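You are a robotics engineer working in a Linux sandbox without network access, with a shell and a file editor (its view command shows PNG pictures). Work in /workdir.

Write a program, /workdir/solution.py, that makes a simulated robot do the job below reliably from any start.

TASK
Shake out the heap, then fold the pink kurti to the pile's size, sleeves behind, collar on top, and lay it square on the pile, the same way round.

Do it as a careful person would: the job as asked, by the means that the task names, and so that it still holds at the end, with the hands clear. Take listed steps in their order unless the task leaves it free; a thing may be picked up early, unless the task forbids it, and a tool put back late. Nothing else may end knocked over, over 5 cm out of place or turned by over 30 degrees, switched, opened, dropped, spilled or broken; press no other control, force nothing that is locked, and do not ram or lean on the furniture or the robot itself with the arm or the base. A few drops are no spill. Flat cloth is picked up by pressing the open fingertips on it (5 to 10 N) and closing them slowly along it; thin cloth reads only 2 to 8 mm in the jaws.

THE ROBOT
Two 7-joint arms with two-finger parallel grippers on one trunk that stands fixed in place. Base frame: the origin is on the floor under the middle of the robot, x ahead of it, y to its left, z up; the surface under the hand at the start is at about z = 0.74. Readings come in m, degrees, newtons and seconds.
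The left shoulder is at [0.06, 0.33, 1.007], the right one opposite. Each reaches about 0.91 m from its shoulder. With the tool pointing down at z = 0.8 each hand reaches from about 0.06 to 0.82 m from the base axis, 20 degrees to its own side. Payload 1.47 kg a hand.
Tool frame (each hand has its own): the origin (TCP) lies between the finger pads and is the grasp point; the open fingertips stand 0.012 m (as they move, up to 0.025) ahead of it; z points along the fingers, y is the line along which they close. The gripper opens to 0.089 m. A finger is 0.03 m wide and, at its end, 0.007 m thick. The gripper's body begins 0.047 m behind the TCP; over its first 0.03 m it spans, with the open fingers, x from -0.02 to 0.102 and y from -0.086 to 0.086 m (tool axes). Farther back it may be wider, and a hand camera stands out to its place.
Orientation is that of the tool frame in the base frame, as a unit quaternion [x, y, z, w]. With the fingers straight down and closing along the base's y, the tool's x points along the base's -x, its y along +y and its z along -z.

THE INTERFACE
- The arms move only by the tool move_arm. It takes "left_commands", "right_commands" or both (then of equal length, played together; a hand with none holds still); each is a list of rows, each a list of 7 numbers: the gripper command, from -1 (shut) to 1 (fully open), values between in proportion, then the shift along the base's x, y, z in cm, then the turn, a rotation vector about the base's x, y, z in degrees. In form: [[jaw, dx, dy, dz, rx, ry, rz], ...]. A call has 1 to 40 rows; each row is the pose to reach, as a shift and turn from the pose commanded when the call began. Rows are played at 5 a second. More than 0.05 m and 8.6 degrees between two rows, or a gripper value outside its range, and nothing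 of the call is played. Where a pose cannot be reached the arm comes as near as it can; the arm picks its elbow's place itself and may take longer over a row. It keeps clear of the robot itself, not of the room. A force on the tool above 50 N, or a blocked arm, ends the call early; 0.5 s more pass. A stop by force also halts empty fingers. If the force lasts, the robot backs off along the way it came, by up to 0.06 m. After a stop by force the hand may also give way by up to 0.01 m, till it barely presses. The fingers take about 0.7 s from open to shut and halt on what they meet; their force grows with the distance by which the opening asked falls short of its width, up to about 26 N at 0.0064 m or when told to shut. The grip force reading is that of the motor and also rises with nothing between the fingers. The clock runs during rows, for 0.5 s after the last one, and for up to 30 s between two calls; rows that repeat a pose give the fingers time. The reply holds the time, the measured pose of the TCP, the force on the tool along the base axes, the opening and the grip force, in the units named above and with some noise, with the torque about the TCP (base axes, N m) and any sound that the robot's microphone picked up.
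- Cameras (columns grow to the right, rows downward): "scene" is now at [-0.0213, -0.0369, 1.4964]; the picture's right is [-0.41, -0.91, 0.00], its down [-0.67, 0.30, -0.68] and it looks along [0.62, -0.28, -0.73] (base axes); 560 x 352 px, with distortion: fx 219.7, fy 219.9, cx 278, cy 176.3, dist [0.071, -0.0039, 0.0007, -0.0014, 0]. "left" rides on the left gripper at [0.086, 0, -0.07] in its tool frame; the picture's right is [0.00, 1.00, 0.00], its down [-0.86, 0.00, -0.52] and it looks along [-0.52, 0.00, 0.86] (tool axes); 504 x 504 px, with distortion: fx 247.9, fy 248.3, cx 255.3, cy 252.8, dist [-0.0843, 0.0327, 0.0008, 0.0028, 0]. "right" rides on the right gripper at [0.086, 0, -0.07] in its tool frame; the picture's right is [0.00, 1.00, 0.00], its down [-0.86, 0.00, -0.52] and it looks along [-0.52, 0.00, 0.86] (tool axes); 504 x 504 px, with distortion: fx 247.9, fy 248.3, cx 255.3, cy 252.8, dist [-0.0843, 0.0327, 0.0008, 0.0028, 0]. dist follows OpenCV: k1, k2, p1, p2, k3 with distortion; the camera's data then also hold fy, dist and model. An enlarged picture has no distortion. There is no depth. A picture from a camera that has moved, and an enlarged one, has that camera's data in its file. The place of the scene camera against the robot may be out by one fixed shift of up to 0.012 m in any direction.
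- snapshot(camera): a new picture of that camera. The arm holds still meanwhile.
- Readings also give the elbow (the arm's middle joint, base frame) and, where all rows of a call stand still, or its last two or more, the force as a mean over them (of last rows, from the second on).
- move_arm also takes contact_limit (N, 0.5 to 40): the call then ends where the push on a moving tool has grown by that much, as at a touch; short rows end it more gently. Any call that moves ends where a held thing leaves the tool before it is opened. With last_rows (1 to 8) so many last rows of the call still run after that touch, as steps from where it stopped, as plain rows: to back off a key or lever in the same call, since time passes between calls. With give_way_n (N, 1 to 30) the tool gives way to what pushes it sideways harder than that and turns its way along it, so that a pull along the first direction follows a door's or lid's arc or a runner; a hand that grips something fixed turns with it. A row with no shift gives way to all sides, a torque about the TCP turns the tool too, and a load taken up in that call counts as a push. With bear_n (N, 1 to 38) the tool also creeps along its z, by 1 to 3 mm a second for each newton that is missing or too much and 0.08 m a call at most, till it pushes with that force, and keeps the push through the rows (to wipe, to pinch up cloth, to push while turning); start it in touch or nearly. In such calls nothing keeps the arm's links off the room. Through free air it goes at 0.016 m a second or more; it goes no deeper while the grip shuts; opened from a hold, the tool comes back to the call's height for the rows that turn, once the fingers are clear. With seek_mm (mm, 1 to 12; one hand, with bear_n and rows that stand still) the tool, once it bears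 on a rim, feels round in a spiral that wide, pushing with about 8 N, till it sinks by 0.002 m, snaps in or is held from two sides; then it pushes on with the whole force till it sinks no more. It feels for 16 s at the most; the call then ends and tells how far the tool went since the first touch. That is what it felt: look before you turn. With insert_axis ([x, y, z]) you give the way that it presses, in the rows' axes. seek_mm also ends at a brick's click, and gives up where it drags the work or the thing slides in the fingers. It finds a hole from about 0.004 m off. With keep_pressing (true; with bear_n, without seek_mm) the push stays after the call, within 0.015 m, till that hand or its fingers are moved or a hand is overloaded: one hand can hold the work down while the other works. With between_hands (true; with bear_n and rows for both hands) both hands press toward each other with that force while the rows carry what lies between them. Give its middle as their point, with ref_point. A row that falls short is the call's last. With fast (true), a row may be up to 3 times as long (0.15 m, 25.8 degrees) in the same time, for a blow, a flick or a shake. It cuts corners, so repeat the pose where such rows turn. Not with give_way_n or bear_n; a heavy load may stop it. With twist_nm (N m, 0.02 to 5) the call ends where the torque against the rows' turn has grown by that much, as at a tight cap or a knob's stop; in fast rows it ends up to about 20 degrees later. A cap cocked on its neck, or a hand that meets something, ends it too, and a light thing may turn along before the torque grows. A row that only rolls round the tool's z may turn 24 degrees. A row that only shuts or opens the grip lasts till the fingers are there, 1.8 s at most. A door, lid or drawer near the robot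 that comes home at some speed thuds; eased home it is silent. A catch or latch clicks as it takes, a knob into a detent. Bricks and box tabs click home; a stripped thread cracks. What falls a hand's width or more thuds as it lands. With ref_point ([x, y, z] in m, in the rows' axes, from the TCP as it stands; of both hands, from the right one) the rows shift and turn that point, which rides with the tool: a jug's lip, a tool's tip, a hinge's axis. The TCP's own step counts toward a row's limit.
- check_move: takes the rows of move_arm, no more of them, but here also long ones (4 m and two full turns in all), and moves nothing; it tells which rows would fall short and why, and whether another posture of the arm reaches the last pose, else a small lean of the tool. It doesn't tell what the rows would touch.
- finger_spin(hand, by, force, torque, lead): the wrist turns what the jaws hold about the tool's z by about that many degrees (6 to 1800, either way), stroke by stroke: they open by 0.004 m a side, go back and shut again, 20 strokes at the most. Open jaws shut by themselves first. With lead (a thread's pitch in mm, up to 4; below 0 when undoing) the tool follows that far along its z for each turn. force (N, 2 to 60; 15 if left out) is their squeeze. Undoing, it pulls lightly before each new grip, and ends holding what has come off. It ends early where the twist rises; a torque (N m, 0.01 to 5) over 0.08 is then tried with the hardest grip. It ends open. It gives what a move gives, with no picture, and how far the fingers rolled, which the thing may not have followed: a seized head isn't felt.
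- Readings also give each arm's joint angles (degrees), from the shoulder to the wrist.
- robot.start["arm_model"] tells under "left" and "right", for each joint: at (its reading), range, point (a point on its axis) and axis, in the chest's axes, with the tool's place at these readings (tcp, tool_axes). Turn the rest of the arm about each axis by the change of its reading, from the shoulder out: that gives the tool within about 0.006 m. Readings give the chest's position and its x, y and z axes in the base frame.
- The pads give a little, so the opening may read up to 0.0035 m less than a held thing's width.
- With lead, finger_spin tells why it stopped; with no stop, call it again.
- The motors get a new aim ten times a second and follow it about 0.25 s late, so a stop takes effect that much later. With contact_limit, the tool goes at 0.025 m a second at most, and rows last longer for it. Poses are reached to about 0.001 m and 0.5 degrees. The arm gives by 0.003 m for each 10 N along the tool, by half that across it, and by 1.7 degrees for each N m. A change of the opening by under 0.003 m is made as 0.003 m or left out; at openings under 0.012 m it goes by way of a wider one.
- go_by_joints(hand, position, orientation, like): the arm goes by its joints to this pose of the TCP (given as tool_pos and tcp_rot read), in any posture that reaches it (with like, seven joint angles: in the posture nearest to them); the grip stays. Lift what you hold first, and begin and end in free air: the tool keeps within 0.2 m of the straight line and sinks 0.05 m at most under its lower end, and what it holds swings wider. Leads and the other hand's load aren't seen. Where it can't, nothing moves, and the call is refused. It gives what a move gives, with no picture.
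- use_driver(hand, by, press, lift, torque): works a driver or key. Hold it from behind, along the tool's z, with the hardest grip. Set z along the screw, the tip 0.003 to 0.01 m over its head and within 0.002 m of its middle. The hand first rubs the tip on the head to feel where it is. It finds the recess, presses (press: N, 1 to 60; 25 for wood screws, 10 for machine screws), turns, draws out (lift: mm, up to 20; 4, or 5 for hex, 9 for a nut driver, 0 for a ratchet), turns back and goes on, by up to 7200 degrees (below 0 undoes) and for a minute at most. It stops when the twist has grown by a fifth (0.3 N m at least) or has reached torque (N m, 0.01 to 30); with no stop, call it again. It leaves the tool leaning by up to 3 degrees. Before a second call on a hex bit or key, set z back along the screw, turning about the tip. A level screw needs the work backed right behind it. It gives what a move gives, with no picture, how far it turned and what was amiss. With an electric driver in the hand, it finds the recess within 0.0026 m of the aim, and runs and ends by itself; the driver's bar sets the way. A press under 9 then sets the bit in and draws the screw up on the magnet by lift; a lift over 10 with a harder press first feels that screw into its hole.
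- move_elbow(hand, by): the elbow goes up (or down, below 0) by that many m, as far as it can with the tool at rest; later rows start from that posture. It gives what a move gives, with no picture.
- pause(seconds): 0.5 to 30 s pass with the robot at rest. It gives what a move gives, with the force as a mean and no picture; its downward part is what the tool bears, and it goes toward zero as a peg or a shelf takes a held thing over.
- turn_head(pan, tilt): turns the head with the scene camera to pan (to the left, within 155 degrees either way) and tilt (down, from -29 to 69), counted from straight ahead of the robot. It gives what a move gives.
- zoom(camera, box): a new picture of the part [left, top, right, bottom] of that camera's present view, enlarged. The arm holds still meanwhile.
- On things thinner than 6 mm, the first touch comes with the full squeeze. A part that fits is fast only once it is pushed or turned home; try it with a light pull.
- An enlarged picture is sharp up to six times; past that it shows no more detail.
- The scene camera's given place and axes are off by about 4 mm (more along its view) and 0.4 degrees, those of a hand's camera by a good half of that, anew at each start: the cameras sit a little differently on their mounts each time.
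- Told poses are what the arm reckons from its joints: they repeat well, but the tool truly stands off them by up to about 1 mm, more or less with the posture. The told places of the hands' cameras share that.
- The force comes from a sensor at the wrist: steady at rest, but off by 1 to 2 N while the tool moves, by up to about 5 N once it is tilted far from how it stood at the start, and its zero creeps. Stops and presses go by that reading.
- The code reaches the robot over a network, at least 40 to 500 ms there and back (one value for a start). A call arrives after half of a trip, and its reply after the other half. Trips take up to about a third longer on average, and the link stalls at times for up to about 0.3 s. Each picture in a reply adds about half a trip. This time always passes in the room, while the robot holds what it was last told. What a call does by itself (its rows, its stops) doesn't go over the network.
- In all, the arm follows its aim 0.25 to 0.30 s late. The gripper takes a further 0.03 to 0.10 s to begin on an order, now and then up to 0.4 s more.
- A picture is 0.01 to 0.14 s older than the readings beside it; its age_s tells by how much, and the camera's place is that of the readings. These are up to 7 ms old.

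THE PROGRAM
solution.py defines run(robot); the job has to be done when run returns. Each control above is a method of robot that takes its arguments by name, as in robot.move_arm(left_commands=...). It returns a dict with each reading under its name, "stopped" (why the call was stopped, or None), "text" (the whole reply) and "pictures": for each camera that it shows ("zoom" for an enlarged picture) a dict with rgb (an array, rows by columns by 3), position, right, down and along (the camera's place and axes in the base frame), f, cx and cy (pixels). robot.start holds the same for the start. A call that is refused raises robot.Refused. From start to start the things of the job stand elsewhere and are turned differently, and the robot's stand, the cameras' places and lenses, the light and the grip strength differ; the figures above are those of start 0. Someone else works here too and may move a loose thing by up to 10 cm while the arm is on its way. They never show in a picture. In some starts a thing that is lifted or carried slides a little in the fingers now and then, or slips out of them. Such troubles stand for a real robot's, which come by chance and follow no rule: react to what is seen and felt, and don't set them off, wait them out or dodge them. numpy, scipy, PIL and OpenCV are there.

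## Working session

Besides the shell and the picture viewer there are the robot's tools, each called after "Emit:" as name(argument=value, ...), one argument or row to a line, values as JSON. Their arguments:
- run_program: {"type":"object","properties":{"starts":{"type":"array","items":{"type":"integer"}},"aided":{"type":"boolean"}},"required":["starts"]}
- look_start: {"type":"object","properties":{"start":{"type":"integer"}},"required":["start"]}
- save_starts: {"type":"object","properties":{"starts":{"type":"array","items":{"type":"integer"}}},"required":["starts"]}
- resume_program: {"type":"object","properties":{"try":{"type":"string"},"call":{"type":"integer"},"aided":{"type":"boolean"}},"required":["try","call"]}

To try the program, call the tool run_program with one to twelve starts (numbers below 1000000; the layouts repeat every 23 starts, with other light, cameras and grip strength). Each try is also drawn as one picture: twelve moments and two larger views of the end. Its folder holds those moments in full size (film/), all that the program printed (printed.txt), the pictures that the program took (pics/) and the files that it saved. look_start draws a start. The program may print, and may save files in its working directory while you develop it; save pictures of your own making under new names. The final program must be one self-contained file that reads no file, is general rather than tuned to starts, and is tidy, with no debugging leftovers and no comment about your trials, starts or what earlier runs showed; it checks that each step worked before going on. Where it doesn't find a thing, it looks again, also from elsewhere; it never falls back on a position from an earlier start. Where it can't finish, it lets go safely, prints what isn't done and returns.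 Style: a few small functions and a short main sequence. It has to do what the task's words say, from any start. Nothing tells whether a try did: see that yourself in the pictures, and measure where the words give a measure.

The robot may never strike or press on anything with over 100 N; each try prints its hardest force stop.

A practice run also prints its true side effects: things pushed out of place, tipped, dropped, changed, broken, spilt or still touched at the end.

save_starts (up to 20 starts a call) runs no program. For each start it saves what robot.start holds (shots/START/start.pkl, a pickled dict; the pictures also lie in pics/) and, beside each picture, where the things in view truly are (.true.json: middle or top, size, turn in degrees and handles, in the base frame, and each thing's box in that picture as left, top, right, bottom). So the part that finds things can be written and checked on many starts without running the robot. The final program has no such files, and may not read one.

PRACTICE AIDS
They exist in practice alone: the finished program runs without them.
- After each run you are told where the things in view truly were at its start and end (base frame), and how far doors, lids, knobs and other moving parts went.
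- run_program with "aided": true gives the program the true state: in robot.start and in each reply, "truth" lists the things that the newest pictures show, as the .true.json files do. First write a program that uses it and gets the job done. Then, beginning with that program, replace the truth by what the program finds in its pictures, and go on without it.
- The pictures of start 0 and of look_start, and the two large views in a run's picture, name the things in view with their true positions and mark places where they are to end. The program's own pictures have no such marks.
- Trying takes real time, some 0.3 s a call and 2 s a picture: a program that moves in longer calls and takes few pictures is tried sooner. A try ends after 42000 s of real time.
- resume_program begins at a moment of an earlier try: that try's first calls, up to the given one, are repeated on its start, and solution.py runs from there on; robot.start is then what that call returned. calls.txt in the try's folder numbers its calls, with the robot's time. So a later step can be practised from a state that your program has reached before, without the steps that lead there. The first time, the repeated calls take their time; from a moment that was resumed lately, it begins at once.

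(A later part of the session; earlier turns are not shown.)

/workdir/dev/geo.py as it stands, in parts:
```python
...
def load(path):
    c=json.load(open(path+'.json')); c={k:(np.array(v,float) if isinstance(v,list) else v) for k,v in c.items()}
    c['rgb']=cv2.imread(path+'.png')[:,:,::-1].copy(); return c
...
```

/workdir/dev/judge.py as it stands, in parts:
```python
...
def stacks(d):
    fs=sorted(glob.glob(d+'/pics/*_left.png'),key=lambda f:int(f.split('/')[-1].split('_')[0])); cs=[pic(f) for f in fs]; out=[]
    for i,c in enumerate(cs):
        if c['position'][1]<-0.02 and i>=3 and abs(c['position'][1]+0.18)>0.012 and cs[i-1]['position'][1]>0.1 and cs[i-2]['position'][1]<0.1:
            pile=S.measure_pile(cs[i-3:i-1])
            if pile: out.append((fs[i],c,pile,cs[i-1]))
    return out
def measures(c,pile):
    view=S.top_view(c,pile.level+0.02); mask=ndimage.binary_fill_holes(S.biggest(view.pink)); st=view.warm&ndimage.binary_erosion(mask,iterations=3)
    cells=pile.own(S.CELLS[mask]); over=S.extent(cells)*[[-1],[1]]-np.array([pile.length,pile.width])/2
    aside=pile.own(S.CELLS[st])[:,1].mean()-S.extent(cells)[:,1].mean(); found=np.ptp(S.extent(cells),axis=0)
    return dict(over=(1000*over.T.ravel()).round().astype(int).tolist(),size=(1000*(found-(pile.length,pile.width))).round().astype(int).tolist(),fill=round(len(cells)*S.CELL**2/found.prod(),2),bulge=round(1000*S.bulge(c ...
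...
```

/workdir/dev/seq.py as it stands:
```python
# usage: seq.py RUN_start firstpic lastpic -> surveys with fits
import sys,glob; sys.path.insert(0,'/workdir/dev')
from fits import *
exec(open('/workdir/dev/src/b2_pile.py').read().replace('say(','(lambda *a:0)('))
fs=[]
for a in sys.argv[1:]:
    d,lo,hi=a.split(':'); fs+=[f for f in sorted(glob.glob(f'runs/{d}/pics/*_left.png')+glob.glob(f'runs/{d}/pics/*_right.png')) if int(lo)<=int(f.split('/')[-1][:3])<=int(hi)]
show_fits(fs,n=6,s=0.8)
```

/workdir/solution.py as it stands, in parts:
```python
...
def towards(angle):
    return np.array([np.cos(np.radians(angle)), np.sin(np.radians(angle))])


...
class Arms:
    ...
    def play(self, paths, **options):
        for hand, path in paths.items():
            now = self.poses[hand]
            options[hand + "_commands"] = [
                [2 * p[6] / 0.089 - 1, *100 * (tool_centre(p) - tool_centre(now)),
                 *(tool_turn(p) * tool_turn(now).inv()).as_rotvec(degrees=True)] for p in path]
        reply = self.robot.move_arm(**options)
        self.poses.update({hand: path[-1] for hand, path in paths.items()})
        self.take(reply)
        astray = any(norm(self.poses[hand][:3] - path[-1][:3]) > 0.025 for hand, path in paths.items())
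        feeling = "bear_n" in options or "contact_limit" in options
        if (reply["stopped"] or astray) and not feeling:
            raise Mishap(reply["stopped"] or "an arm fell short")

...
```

Emit:
run_program(
  starts=[202,203,204,205,206,207,208,209,210,211,212,213],
)

```text
start 202: the program ran to its end; ended at 261 s after 125 calls; force stops 0; side effects: none; picture: runs/028_start202/film.png
truly, at the start (base frame, m): pink kurti middle [0.676, -0.282, 0.772], its own corners (two of the hem, then the upper outer ends) [[0.652, -0.207, 0.741], [0.678, -0.275, 0.741], [0.593, -0.355, 0.741], [0.737, -0.21, 0.741]], the middle of its top edge [0.675, -0.369, 0.745], 20% lying open; folded yellow kurti middle [0.446, -0.096, 0.771], turned -100.0 degrees; folded green kurti middle [0.456, -0.099, 0.75], turned -102.0 degrees
truly, at the end (base frame, m): pink kurti middle [0.438, -0.091, 0.793], its own corners (two of the hem, then the upper outer ends) [[0.51, -0.078, 0.787], [0.507, -0.135, 0.784], [0.482, -0.167, 0.792], [0.464, -0.061, 0.793]], the middle of its top edge [0.563, -0.111, 0.78], 29% lying open; folded yellow kurti middle [0.446, -0.096, 0.771], turned -100.0 degrees; folded green kurti middle [0.456, -0.099, 0.75], turned -102.0 degrees
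Done: the kurti lies folded on the pile.

start 203: the program ran to its end; ended at 1275 s after 577 calls; force stops 0; side effects: none; picture: runs/028_start203/film.png
truly, at the start (base frame, m): pink kurti middle [0.644, -0.366, 0.772], its own corners (two of the hem, then the upper outer ends) [[0.652, -0.287, 0.741], [0.648, -0.36, 0.741], [0.539, -0.4, 0.741], [0.728, -0.324, 0.741]], the middle of its top edge [0.608, -0.446, 0.745], 21% lying open; folded yellow kurti middle [0.36, -0.107, 0.771], turned -91.0 degrees; folded green kurti middle [0.37, -0.105, 0.75], turned -94.0 degrees
truly, at the end (base frame, m): pink kurti middle [0.328, -0.102, 0.794], its own corners (two of the hem, then the upper outer ends) [[0.432, -0.078, 0.79], [0.418, -0.127, 0.791], [0.365, -0.171, 0.799], [0.339, -0.059, 0.798]], the middle of its top edge [0.448, -0.101, 0.786], 27% lying open; folded yellow kurti middle [0.36, -0.107, 0.771], turned -91.0 degrees; folded green kurti middle [0.37, -0.105, 0.75], turned -94.0 degrees; pearl thread middle [0.658, 0.663, 0.745]
At 27 s: stopped in row 6 (right hand): the held thing left the tool; the commanded pose is now the measured one
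At 330 s: the kurti is not square on the pile
At 944 s: stopped in row 7 (right hand): the arm was blocked (forearm on something outside); the commanded pose is now the measured one
At 947 s: stopped in row 5 (right hand): the arm was blocked; the commanded pose is now the measured one
At 949 s: stopped in row 4 (right hand): the arm was blocked (forearm on something outside); the commanded pose is now the measured one
At 963 s: stopped in row 4 (right hand): the arm was blocked; the commanded pose is now the measured one
At 1267 s: the kurti is not square on the pile
Not done: the kurti is not folded neatly on the pile.

start 204: the program ran to its end; ended at 292 s after 125 calls; force stops 0; side effects: none; picture: runs/028_start204/film.png
truly, at the start (base frame, m): pink kurti middle [0.674, -0.382, 0.772], its own corners (two of the hem, then the upper outer ends) [[0.671, -0.303, 0.741], [0.678, -0.375, 0.741], [0.575, -0.43, 0.741], [0.752, -0.328, 0.741]], the middle of its top edge [0.65, -0.465, 0.745], 21% lying open; folded yellow kurti middle [0.344, -0.082, 0.771], turned -95.0 degrees; folded green kurti middle [0.354, -0.084, 0.75], turned -97.0 degrees
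truly, at the end (base frame, m): pink kurti middle [0.334, -0.079, 0.794], its own corners (two of the hem, then the upper outer ends) [[0.419, -0.05, 0.786], [0.42, -0.14, 0.786], [0.356, -0.138, 0.796], [0.381, -0.018, 0.793]], the middle of its top edge [0.457, -0.082, 0.783], 29% lying open; folded yellow kurti middle [0.342, -0.082, 0.771], turned -94.0 degrees; folded green kurti middle [0.351, -0.083, 0.75], turned -97.0 degrees
Done: the kurti lies folded on the pile.

start 205: the program ran to its end; ended at 625 s after 294 calls; force stops 0; side effects: none; picture: runs/028_start205/film.png
truly, at the start (base frame, m): pink kurti middle [0.699, -0.352, 0.772], its own corners (two of the hem, then the upper outer ends) [[0.706, -0.273, 0.741], [0.703, -0.346, 0.741], [0.594, -0.386, 0.741], [0.783, -0.31, 0.741]], the middle of its top edge [0.664, -0.432, 0.745], 20% lying open; folded yellow kurti middle [0.433, -0.093, 0.771], turned -104.0 degrees; folded green kurti middle [0.442, -0.094, 0.75], turned -107.0 degrees
truly, at the end (base frame, m): pink kurti middle [0.424, -0.086, 0.793], its own corners (two of the hem, then the upper outer ends) [[0.529, -0.063, 0.789], [0.508, -0.174, 0.785], [0.422, -0.158, 0.796], [0.453, -0.062, 0.792]], the middle of its top edge [0.534, -0.104, 0.783], 29% lying open; folded yellow kurti middle [0.43, -0.093, 0.771], turned -104.0 degrees; folded green kurti middle [0.439, -0.093, 0.75], turned -107.0 degrees
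At 290 s: the kurti is not square on the pile
Done: the kurti lies folded on the pile.

start 206: the program ran to its end; ended at 255 s after 126 calls; force stops 0; side effects: none; picture: runs/028_start206/film.png
truly, at the start (base frame, m): pink kurti middle [0.672, -0.329, 0.772], its own corners (two of the hem, then the upper outer ends) [[0.66, -0.251, 0.741], [0.674, -0.322, 0.741], [0.578, -0.387, 0.741], [0.743, -0.267, 0.741]], the middle of its top edge [0.657, -0.415, 0.745], 20% lying open; folded yellow kurti middle [0.395, -0.14, 0.771], turned -103.0 degrees; folded green kurti middle [0.405, -0.14, 0.75], turned -106.0 degrees
truly, at the end (base frame, m): pink kurti middle [0.387, -0.134, 0.794], its own corners (two of the hem, then the upper outer ends) [[0.467, -0.098, 0.786], [0.461, -0.19, 0.787], [0.394, -0.194, 0.791], [0.426, -0.1, 0.794]], the middle of its top edge [0.503, -0.17, 0.783], 28% lying open; folded yellow kurti middle [0.395, -0.14, 0.771], turned -103.0 degrees; folded green kurti middle [0.405, -0.14, 0.75], turned -106.0 degrees
Done: the kurti lies folded on the pile.

start 207: the program ran to its end; ended at 276 s after 125 calls; force stops 0; side effects: none; picture: runs/028_start207/film.png
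truly, at the start (base frame, m): pink kurti middle [0.662, -0.377, 0.772], its own corners (two of the hem, then the upper outer ends) [[0.661, -0.298, 0.741], [0.666, -0.371, 0.741], [0.561, -0.422, 0.741], [0.742, -0.326, 0.741]], the middle of its top edge [0.635, -0.46, 0.745], 21% lying open; folded yellow kurti middle [0.389, -0.077, 0.771], turned -81.0 degrees; folded green kurti middle [0.4, -0.066, 0.75], turned -83.0 degrees
truly, at the end (base frame, m): pink kurti middle [0.37, -0.076, 0.795], its own corners (two of the hem, then the upper outer ends) [[0.447, -0.015, 0.786], [0.465, -0.116, 0.783], [0.394, -0.1, 0.796], [0.39, 0.0, 0.795]], the middle of its top edge [0.493, -0.063, 0.783], 29% lying open; folded green kurti middle [0.4, -0.066, 0.75], turned -83.0 degrees
Done: the kurti lies folded on the pile.

start 208: the program ran to its end; ended at 291 s after 125 calls; force stops 0; side effects: none; picture: runs/028_start208/film.png
truly, at the start (base frame, m): pink kurti middle [0.675, -0.288, 0.772], its own corners (two of the hem, then the upper outer ends) [[0.676, -0.208, 0.741], [0.679, -0.281, 0.741], [0.573, -0.33, 0.741], [0.756, -0.238, 0.741]], the middle of its top edge [0.646, -0.37, 0.745], 21% lying open; folded yellow kurti middle [0.378, -0.136, 0.771], turned -80.0 degrees; folded green kurti middle [0.39, -0.124, 0.75], turned -83.0 degrees
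truly, at the end (base frame, m): pink kurti middle [0.367, -0.137, 0.796], its own corners (two of the hem, then the upper outer ends) [[0.452, -0.085, 0.786], [0.445, -0.194, 0.79], [0.401, -0.201, 0.806], [0.363, -0.07, 0.79]], the middle of its top edge [0.485, -0.115, 0.783], 29% lying open; folded yellow kurti middle [0.378, -0.136, 0.771], turned -80.0 degrees; folded green kurti middle [0.39, -0.124, 0.75], turned -83.0 degrees
Done: the kurti lies folded on the pile.

start 209: the program ran to its end; ended at 280 s after 125 calls; force stops 0; side effects: none; picture: runs/028_start209/film.png
truly, at the start (base frame, m): pink kurti middle [0.682, -0.304, 0.772], its own corners (two of the hem, then the upper outer ends) [[0.674, -0.225, 0.741], [0.685, -0.297, 0.741], [0.585, -0.358, 0.741], [0.756, -0.246, 0.741]], the middle of its top edge [0.662, -0.389, 0.745], 21% lying open; folded yellow kurti middle [0.402, -0.091, 0.771], turned -89.0 degrees; folded green kurti middle [0.412, -0.088, 0.75], turned -92.0 degrees
truly, at the end (base frame, m): pink kurti middle [0.394, -0.081, 0.794], its own corners (two of the hem, then the upper outer ends) [[0.478, -0.024, 0.786], [0.469, -0.118, 0.786], [0.444, -0.118, 0.796], [0.441, -0.011, 0.793]], the middle of its top edge [0.521, -0.076, 0.777], 30% lying open; folded yellow kurti middle [0.402, -0.091, 0.771], turned -89.0 degrees; folded green kurti middle [0.412, -0.088, 0.75], turned -92.0 degrees
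Done: the kurti lies folded on the pile.

start 210: the program ran to its end; ended at 279 s after 125 calls; force stops 0; side effects: none; picture: runs/028_start210/film.png
truly, at the start (base frame, m): pink kurti middle [0.674, -0.287, 0.772], its own corners (two of the hem, then the upper outer ends) [[0.678, -0.207, 0.741], [0.678, -0.28, 0.741], [0.571, -0.325, 0.741], [0.756, -0.24, 0.741]], the middle of its top edge [0.642, -0.368, 0.745], 21% lying open; folded yellow kurti middle [0.398, -0.107, 0.771], turned -93.0 degrees; folded green kurti middle [0.408, -0.106, 0.75], turned -95.0 degrees
truly, at the end (base frame, m): pink kurti middle [0.386, -0.1, 0.794], its own corners (two of the hem, then the upper outer ends) [[0.46, -0.023, 0.786], [0.464, -0.154, 0.784], [0.432, -0.157, 0.798], [0.407, -0.039, 0.793]], the middle of its top edge [0.515, -0.105, 0.781], 29% lying open; folded yellow kurti middle [0.398, -0.107, 0.771], turned -93.0 degrees; folded green kurti middle [0.408, -0.106, 0.75], turned -95.0 degrees
Done: the kurti lies folded on the pile.

start 211: the program ran to its end; ended at 290 s after 137 calls; force stops 0; side effects: none; picture: runs/028_start211/film.png
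truly, at the start (base frame, m): pink kurti middle [0.69, -0.316, 0.772], its own corners (two of the hem, then the upper outer ends) [[0.668, -0.239, 0.741], [0.692, -0.308, 0.741], [0.604, -0.385, 0.741], [0.753, -0.245, 0.741]], the middle of its top edge [0.686, -0.403, 0.745], 20% lying open; folded yellow kurti middle [0.4, -0.147, 0.771], turned -59.0 degrees; folded green kurti middle [0.406, -0.142, 0.75], turned -62.0 degrees
truly, at the end (base frame, m): pink kurti middle [0.385, -0.152, 0.794], its own corners (two of the hem, then the upper outer ends) [[0.442, -0.072, 0.794], [0.468, -0.125, 0.79], [0.433, -0.201, 0.796], [0.378, -0.08, 0.792]], the middle of its top edge [0.493, -0.094, 0.783], 29% lying open; folded green kurti middle [0.406, -0.142, 0.75], turned -62.0 degrees
Done: the kurti lies folded on the pile.

start 212: the program ran to its end; ended at 278 s after 125 calls; force stops 0; side effects: none; picture: runs/028_start212/film.png
truly, at the start (base frame, m): pink kurti middle [0.686, -0.347, 0.772], its own corners (two of the hem, then the upper outer ends) [[0.666, -0.27, 0.741], [0.688, -0.34, 0.741], [0.599, -0.415, 0.741], [0.75, -0.278, 0.741]], the middle of its top edge [0.68, -0.434, 0.745], 21% lying open; folded yellow kurti middle [0.443, -0.081, 0.771], turned -64.0 degrees; folded green kurti middle [0.45, -0.075, 0.75], turned -67.0 degrees
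truly, at the end (base frame, m): pink kurti middle [0.43, -0.086, 0.795], its own corners (two of the hem, then the upper outer ends) [[0.485, -0.03, 0.787], [0.518, -0.098, 0.783], [0.51, -0.121, 0.784], [0.417, -0.021, 0.788]], the middle of its top edge [0.539, -0.019, 0.783], 31% lying open; folded yellow kurti middle [0.443, -0.081, 0.771], turned -64.0 degrees; folded green kurti middle [0.45, -0.075, 0.75], turned -67.0 degrees
Done: the kurti lies folded on the pile.

start 213: the program ran to its end; ended at 310 s after 137 calls; force stops 0; side effects: none; picture: runs/028_start213/film.png
truly, at the start (base frame, m): pink kurti middle [0.667, -0.291, 0.772], its own corners (two of the hem, then the upper outer ends) [[0.641, -0.216, 0.741], [0.668, -0.284, 0.741], [0.586, -0.366, 0.741], [0.726, -0.217, 0.741]], the middle of its top edge [0.668, -0.378, 0.745], 21% lying open; folded yellow kurti middle [0.463, -0.099, 0.771], turned -91.0 degrees; folded green kurti middle [0.473, -0.097, 0.75], turned -94.0 degrees
truly, at the end (base frame, m): pink kurti middle [0.452, -0.096, 0.794], its own corners (two of the hem, then the upper outer ends) [[0.534, -0.061, 0.787], [0.525, -0.139, 0.788], [0.479, -0.125, 0.797], [0.507, -0.033, 0.794]], the middle of its top edge [0.578, -0.104, 0.782], 29% lying open; folded yellow kurti middle [0.463, -0.099, 0.771], turned -91.0 degrees; folded green kurti middle [0.473, -0.097, 0.75], turned -94.0 degrees
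Done: the kurti lies folded on the pile.
```

```bash
cd /workdir; md5sum solution.py; python3 dev/judge.py 028 | sed 's/np.float64//g'
```

```text
7e447d8b1781f2095f0608149586350f  solution.py
202:156 {'over': [0, 10, -1, 0], 'size': [10, -2], 'fill': (0.91), 'bulge': 8, 'aside': 2, 'bare': (0.0)} pile [ 0.446 -0.093] -9 0.228 0.191 0.77
203:188 {'over': [16, -21, -11, 5], 'size': [-5, -6], 'fill': (0.91), 'bulge': 4, 'aside': 0, 'bare': (0.0)} pile [ 0.355 -0.106] 0 0.227 0.19 0.772
203:633 {'over': [16, -17, -8, 3], 'size': [-1, -6], 'fill': (0.92), 'bulge': 4, 'aside': -2, 'bare': (0.0)} pile [ 0.355 -0.106] 0 0.227 0.19 0.773
204:157 {'over': [2, 4, 0, 0], 'size': [6, -1], 'fill': (0.91), 'bulge': 8, 'aside': 8, 'bare': (0.0)} pile [ 0.343 -0.085] -4 0.23 0.189 0.764
205:169 {'over': [2, 4, 13, -1], 'size': [6, 11], 'fill': (0.87), 'bulge': 13, 'aside': 1, 'bare': (0.0)} pile [ 0.433 -0.088] -14 0.227 0.189 0.773
205:340 {'over': [3, -1, 5, 10], 'size': [2, 16], 'fill': (0.88), 'bulge': 12, 'aside': 3, 'bare': (0.0)} pile [ 0.434 -0.087] -14 0.232 0.193 0.761
206:156 {'over': [1, 5, -5, 1], 'size': [6, -5], 'fill': (0.92), 'bulge': 5, 'aside': -6, 'bare': (0.0)} pile [ 0.397 -0.137] -13 0.229 0.188 0.771
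207:157 {'over': [7, 0, -1, 1], 'size': [7, 0], 'fill': (0.92), 'bulge': 4, 'aside': -2, 'bare': (0.0)} pile [ 0.388 -0.076] 10 0.229 0.191 0.77
208:158 {'over': [3, 1, -2, 2], 'size': [3, 0], 'fill': (0.92), 'bulge': 4, 'aside': -1, 'bare': (0.0)} pile [ 0.376 -0.134] 10 0.228 0.189 0.77
209:156 {'over': [2, 14, -6, 6], 'size': [16, 1], 'fill': (0.89), 'bulge': 8, 'aside': -1, 'bare': (0.0)} pile [ 0.4   -0.089] 0 0.228 0.189 0.77
210:157 {'over': [3, 9, -3, 6], 'size': [13, 3], 'fill': (0.91), 'bulge': 10, 'aside': 1, 'bare': (0.0)} pile [ 0.398 -0.107] -2 0.228 0.19 0.773
211:170 {'over': [7, -1, -2, 2], 'size': [6, 0], 'fill': (0.92), 'bulge': 4, 'aside': -5, 'bare': (0.0)} pile [ 0.399 -0.142] 31 0.228 0.189 0.77
212:157 {'over': [8, 7, 1, 6], 'size': [16, 7], 'fill': (0.9), 'bulge': 7, 'aside': -1, 'bare': (0.0)} pile [ 0.441 -0.08 ] 26 0.228 0.19 0.772
213:170 {'over': [4, 11, -1, -2], 'size': [16, -4], 'fill': (0.92), 'bulge': 6, 'aside': 0, 'bare': (0.0)} pile [ 0.464 -0.096] 0 0.228 0.189 0.771
```

View /workdir/viz/a.png

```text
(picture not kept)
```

```bash
cd /workdir; md5sum solution.py; awk '$2>880 && $2<1010' runs/028_start203/calls.txt | sed 's/ s / /; s/move_arm/m/' | tr '\n' ';'; echo; ls runs/028_start203/pics | grep png | tr '\n' ' '; ls runs/028_start203/film; python3 dev/seq.py 028_start203:200:540; python3 - <<'E'
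# along offset of each stack against the error of the pile's measured place
import sys; sys.path.insert(0,'/workdir/dev')
from judge import *
rows=[]
for d in sorted(glob.glob('runs/02[678]_*')):
    s=int(d.split('start')[1])
    if s==146: continue
    y=[t for t in json.load(open(f'shots/{s%23}/pics/000_scene.true.json'))['things'] if 'yellow' in t['name']]
    if not y: continue
    for f,c,pile,_ in stacks(d):
        o=measures(c,pile)['over']; rows.append((s,1000*(pile.origin-y[0]['centre'][:2])@S.towards(pile.angle),(o[1]-o[0])/2))
r=np.array(rows); k=np.polyfit(r[:,1],r[:,2],1); print('\n',len(r),'stacks; slope, intercept',k.round(2),'corr',np.corrcoef(r[:,1],r[:,2])[0,1].round(2),'sd',r[:,2].std().round(1),'residual',(r[:,2]-np.polyval(k,r[:,1])).std().round(1),'mean',r[:,2].mean().round(1))
print({int(s):r[r[:,0]==s,2].tolist() for s in np.unique(r[:,0]) if (r[:,0]==s).sum()>1})
E
```

```text
7e447d8b1781f2095f0608149586350f  solution.py
388 881.3 m;389 882.9 m;390 883.9 m;391 886.0 m;392 888.4 m;393 888.5 snapshot;394 890.4 m;395 894.1 m;396 897.2 m;397 900.5 m;398 902.9 m;399 904.7 m;400 906.2 m;401 906.3 snapshot;402 908.8 m;403 909.0 snapshot;404 910.2 m;405 910.4 snapshot;406 912.6 m;407 914.2 m;408 914.3 snapshot;409 917.0 go_by_joints;410 918.3 go_by_joints;411 920.7 m;412 922.7 m;413 927.0 m;414 929.9 m;415 933.5 m;416 937.4 m;417 941.7 m;418 944.5 m;419 946.8 m;420 949.3 m;421 950.5 m;422 952.3 m;423 954.1 m;424 956.2 go_by_joints;425 957.8 m;426 959.4 m;427 960.9 m;428 961.0 snapshot;429 962.8 m;430 964.8 m;431 966.5 m;432 968.2 go_by_joints;433 969.4 m;434 971.4 m;435 971.5 snapshot;436 972.7 m;437 972.8 snapshot;438 974.9 m;439 976.6 go_by_joints;440 979.7 m;441 981.8 m;442 985.1 m;443 987.9 m;444 989.1 m;445 990.8 go_by_joints;446 994.2 m;447 997.1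 m;448 998.9 m;449 999.0 snapshot;450 1001.9 m;451 1005.5 m;
000_left.png 000_right.png 000_scene.png 002_right.png 024_left.png 040_right.png 055_left.png 072_left.png 085_left.png 090_left.png 092_left.png 095_left.png 105_left.png 115_left.png 125_left.png 134_left.png 143_left.png 145_left.png 147_left.png 151_left.png 188_left.png 196_left.png 198_right.png 200_right.png 213_right.png 226_left.png 240_left.png 253_left.png 266_right.png 278_left.png 291_left.png 304_left.png 317_right.png 329_left.png 342_left.png 355_left.png 367_right.png 380_left.png 393_left.png 404_left.png 408_left.png 410_left.png 413_left.png 421_left.png 430_left.png 438_left.png 446_left.png 455_left.png 457_left.png 459_left.png 462_left.png 483_left.png 490_right.png 492_right.png 505_right.png 516_left.png 530_left.png 540_left.png 544_left.png 546_left.png 549_left.png 558_left.png 566_left.png 574_left.png 583_left.png 592_left.png 594_left.png 596_left.png 599_left.png 633_left.png 00_0s.png
01_36s.png
02_89s.png
03_134s.png
04_196s.png
05_305s.png
06_418s.png
07_646s.png
08_762s.png
09_894s.png
10_1108s.png
11_1275s.png

 45 stacks; slope, intercept [1.79 0.14] corr 0.66 sd 6.0 residual 4.5 mean -0.1
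{119: [-3.5, -4.5], 144: [3.0, -2.0], 145: [-4.0, 2.5, 3.5, 0.5], 149: [6.0, 10.5], 153: [2.5, 3.0], 155: [1.0, 5.0], 203: [-18.5, -16.5], 205: [1.0, -2.0]}
```

View /workdir/viz/a.png

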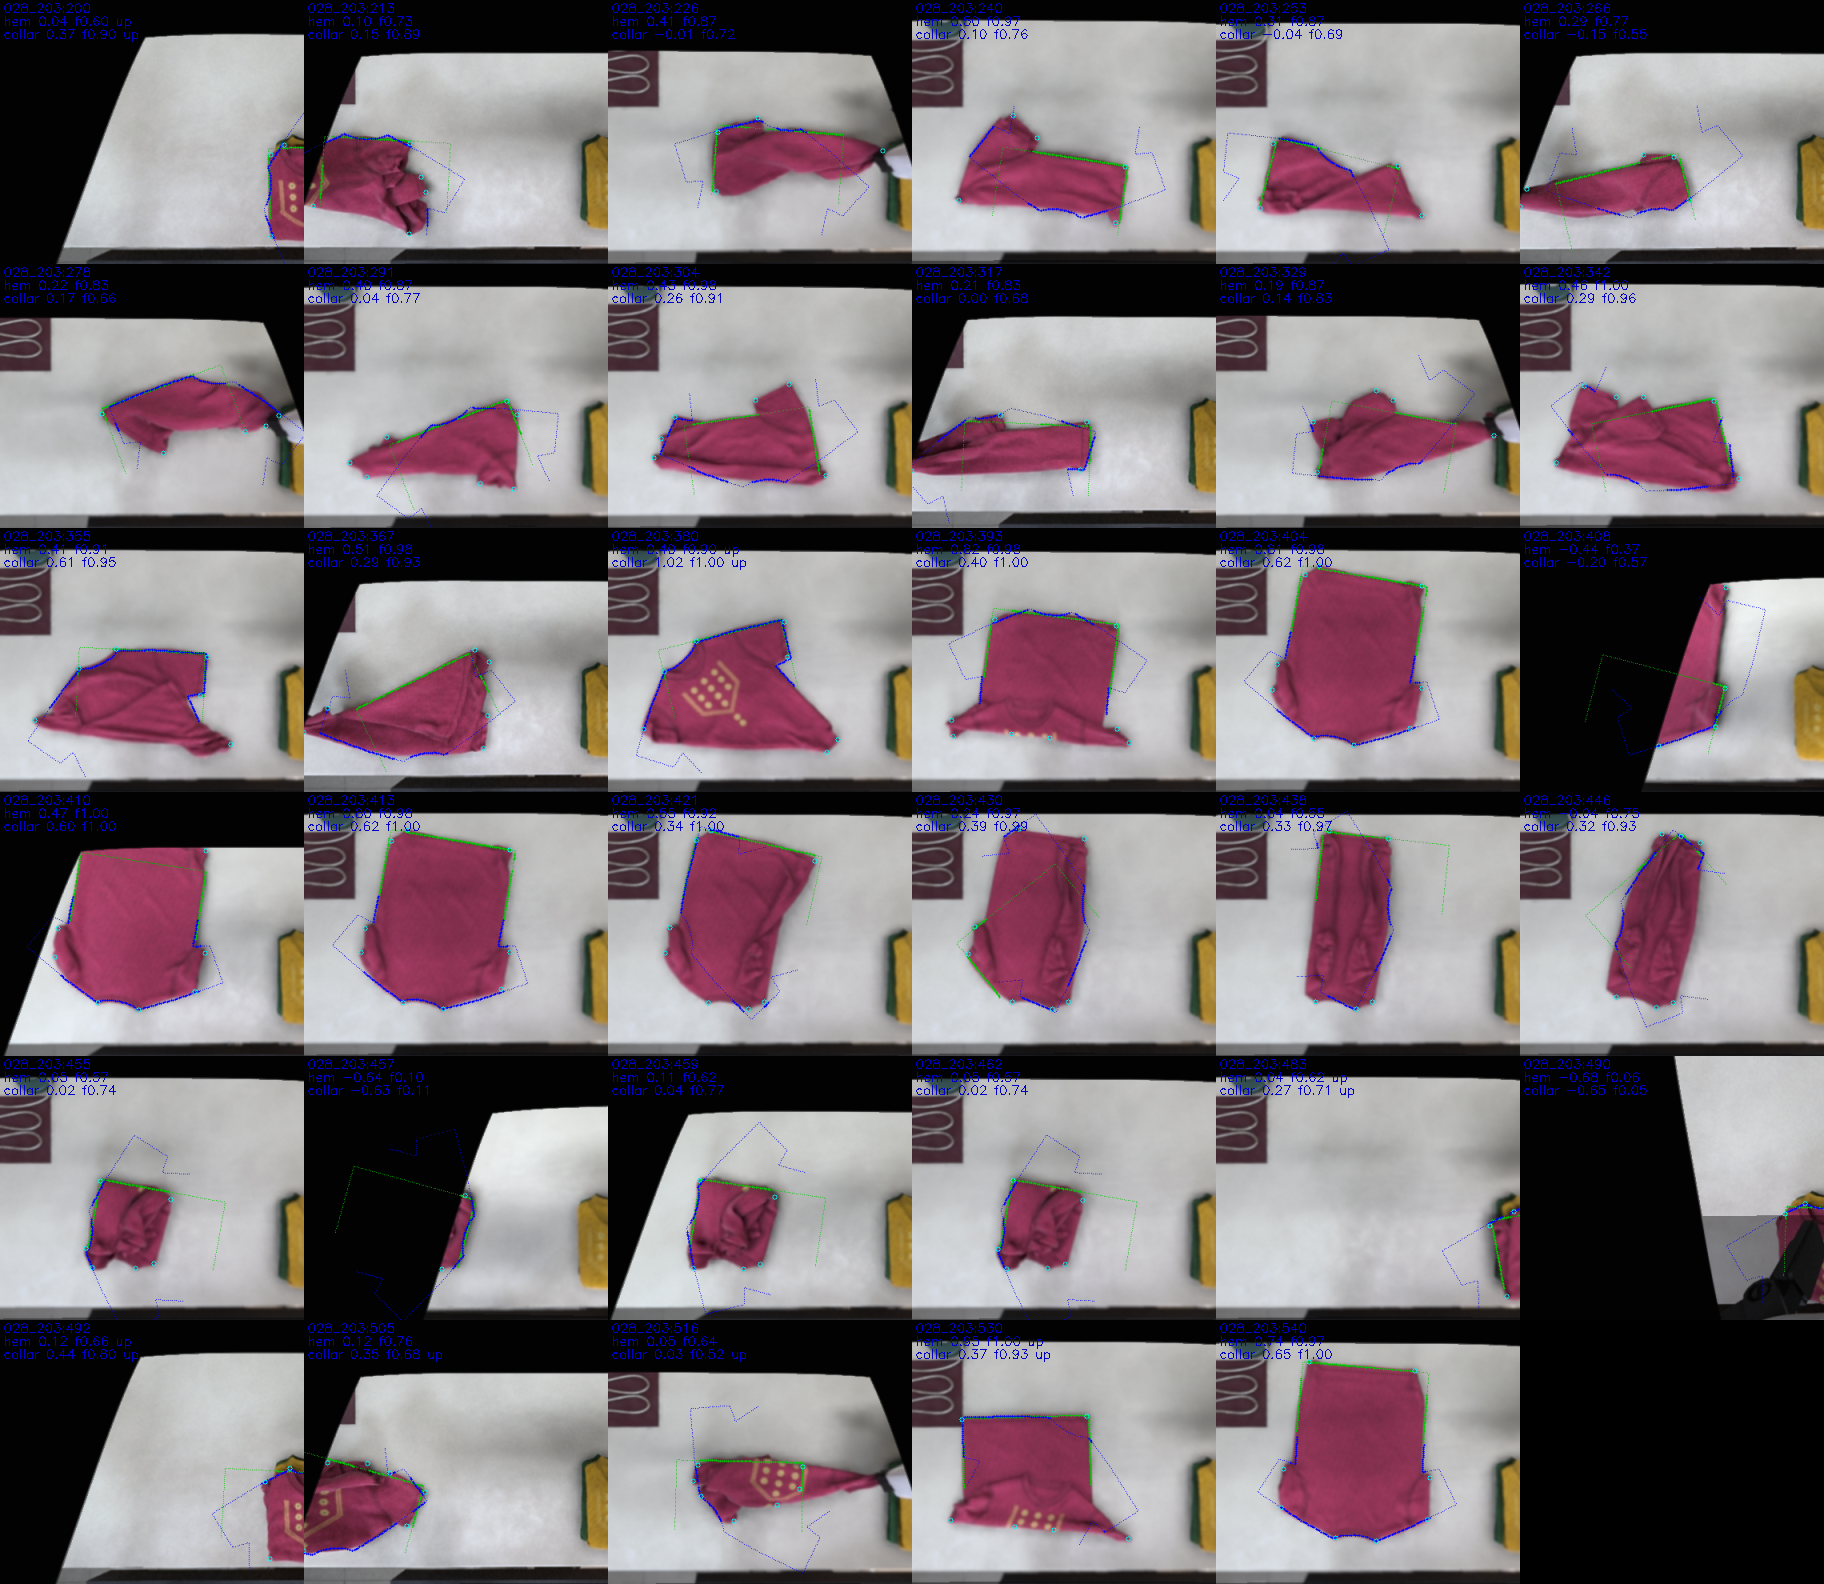

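View /workdir/runs/028_start203/film.png

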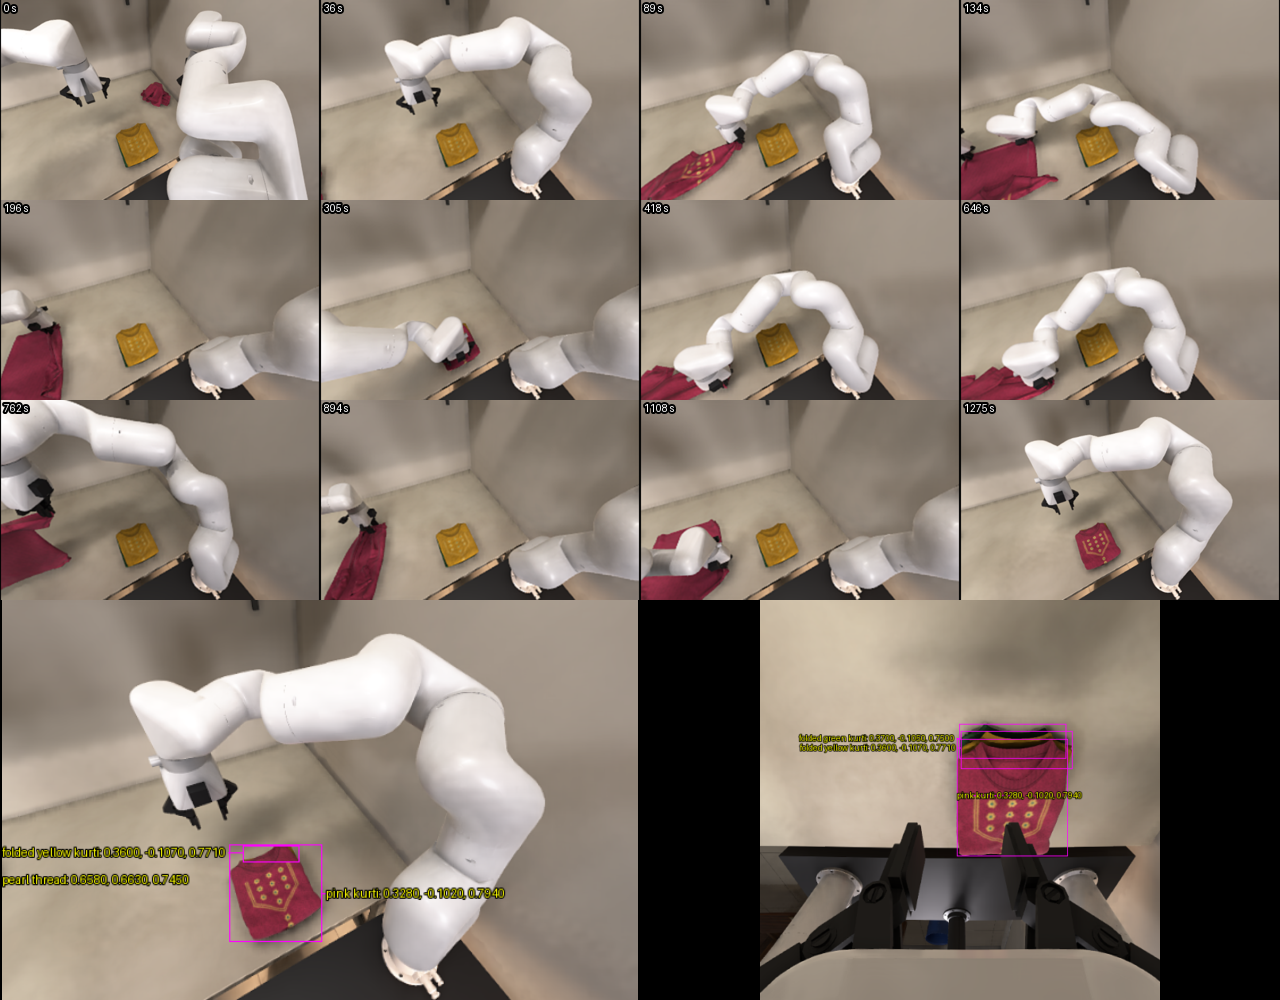

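```bash
cd /workdir; md5sum solution.py dev/final_v4.py; ls; ls dev dev/src; wc -l dev/src/*.py
```

```text
7e447d8b1781f2095f0608149586350f  solution.py
7e447d8b1781f2095f0608149586350f  dev/final_v4.py
dev
pics
runs
shots
solution.py
start0
viz
dev:
b.sh
b2.py
brief.py
build.sh
chain.py
chain2.py
edit.py
elbow.py
ends.py
ends2.py
final.sh
final_v1.py
final_v2.py
final_v3.py
final_v4.py
fits.py
fuzz.py
geo.py
judge.py
kin.py
lays.py
lib0.py
lib1.py
lib2.py
mock.py
over.py
pinches.py
post.py
repro121.py
seq.py
sheet.py
shift.py
src
steps.py
stick.py
surv.pkl
surv.py
wall.py

dev/src:
a_head.py
b2_pile.py
b_see.py
c_move.py
d_act.py
d_act_019.bak
dev.py
e15.py
e16.py
e17.py
e18.py
e19.py
e20.py
e21.py
e22.py
e27.py
old
z_main.py
   61 dev/src/a_head.py
   50 dev/src/b2_pile.py
  154 dev/src/b_see.py
  132 dev/src/c_move.py
  498 dev/src/d_act.py
   33 dev/src/dev.py
   18 dev/src/e15.py
   18 dev/src/e16.py
   22 dev/src/e17.py
   22 dev/src/e18.py
   20 dev/src/e19.py
   33 dev/src/e20.py
   18 dev/src/e21.py
   19 dev/src/e22.py
   43 dev/src/e27.py
   33 dev/src/z_main.py
 1174 total
```

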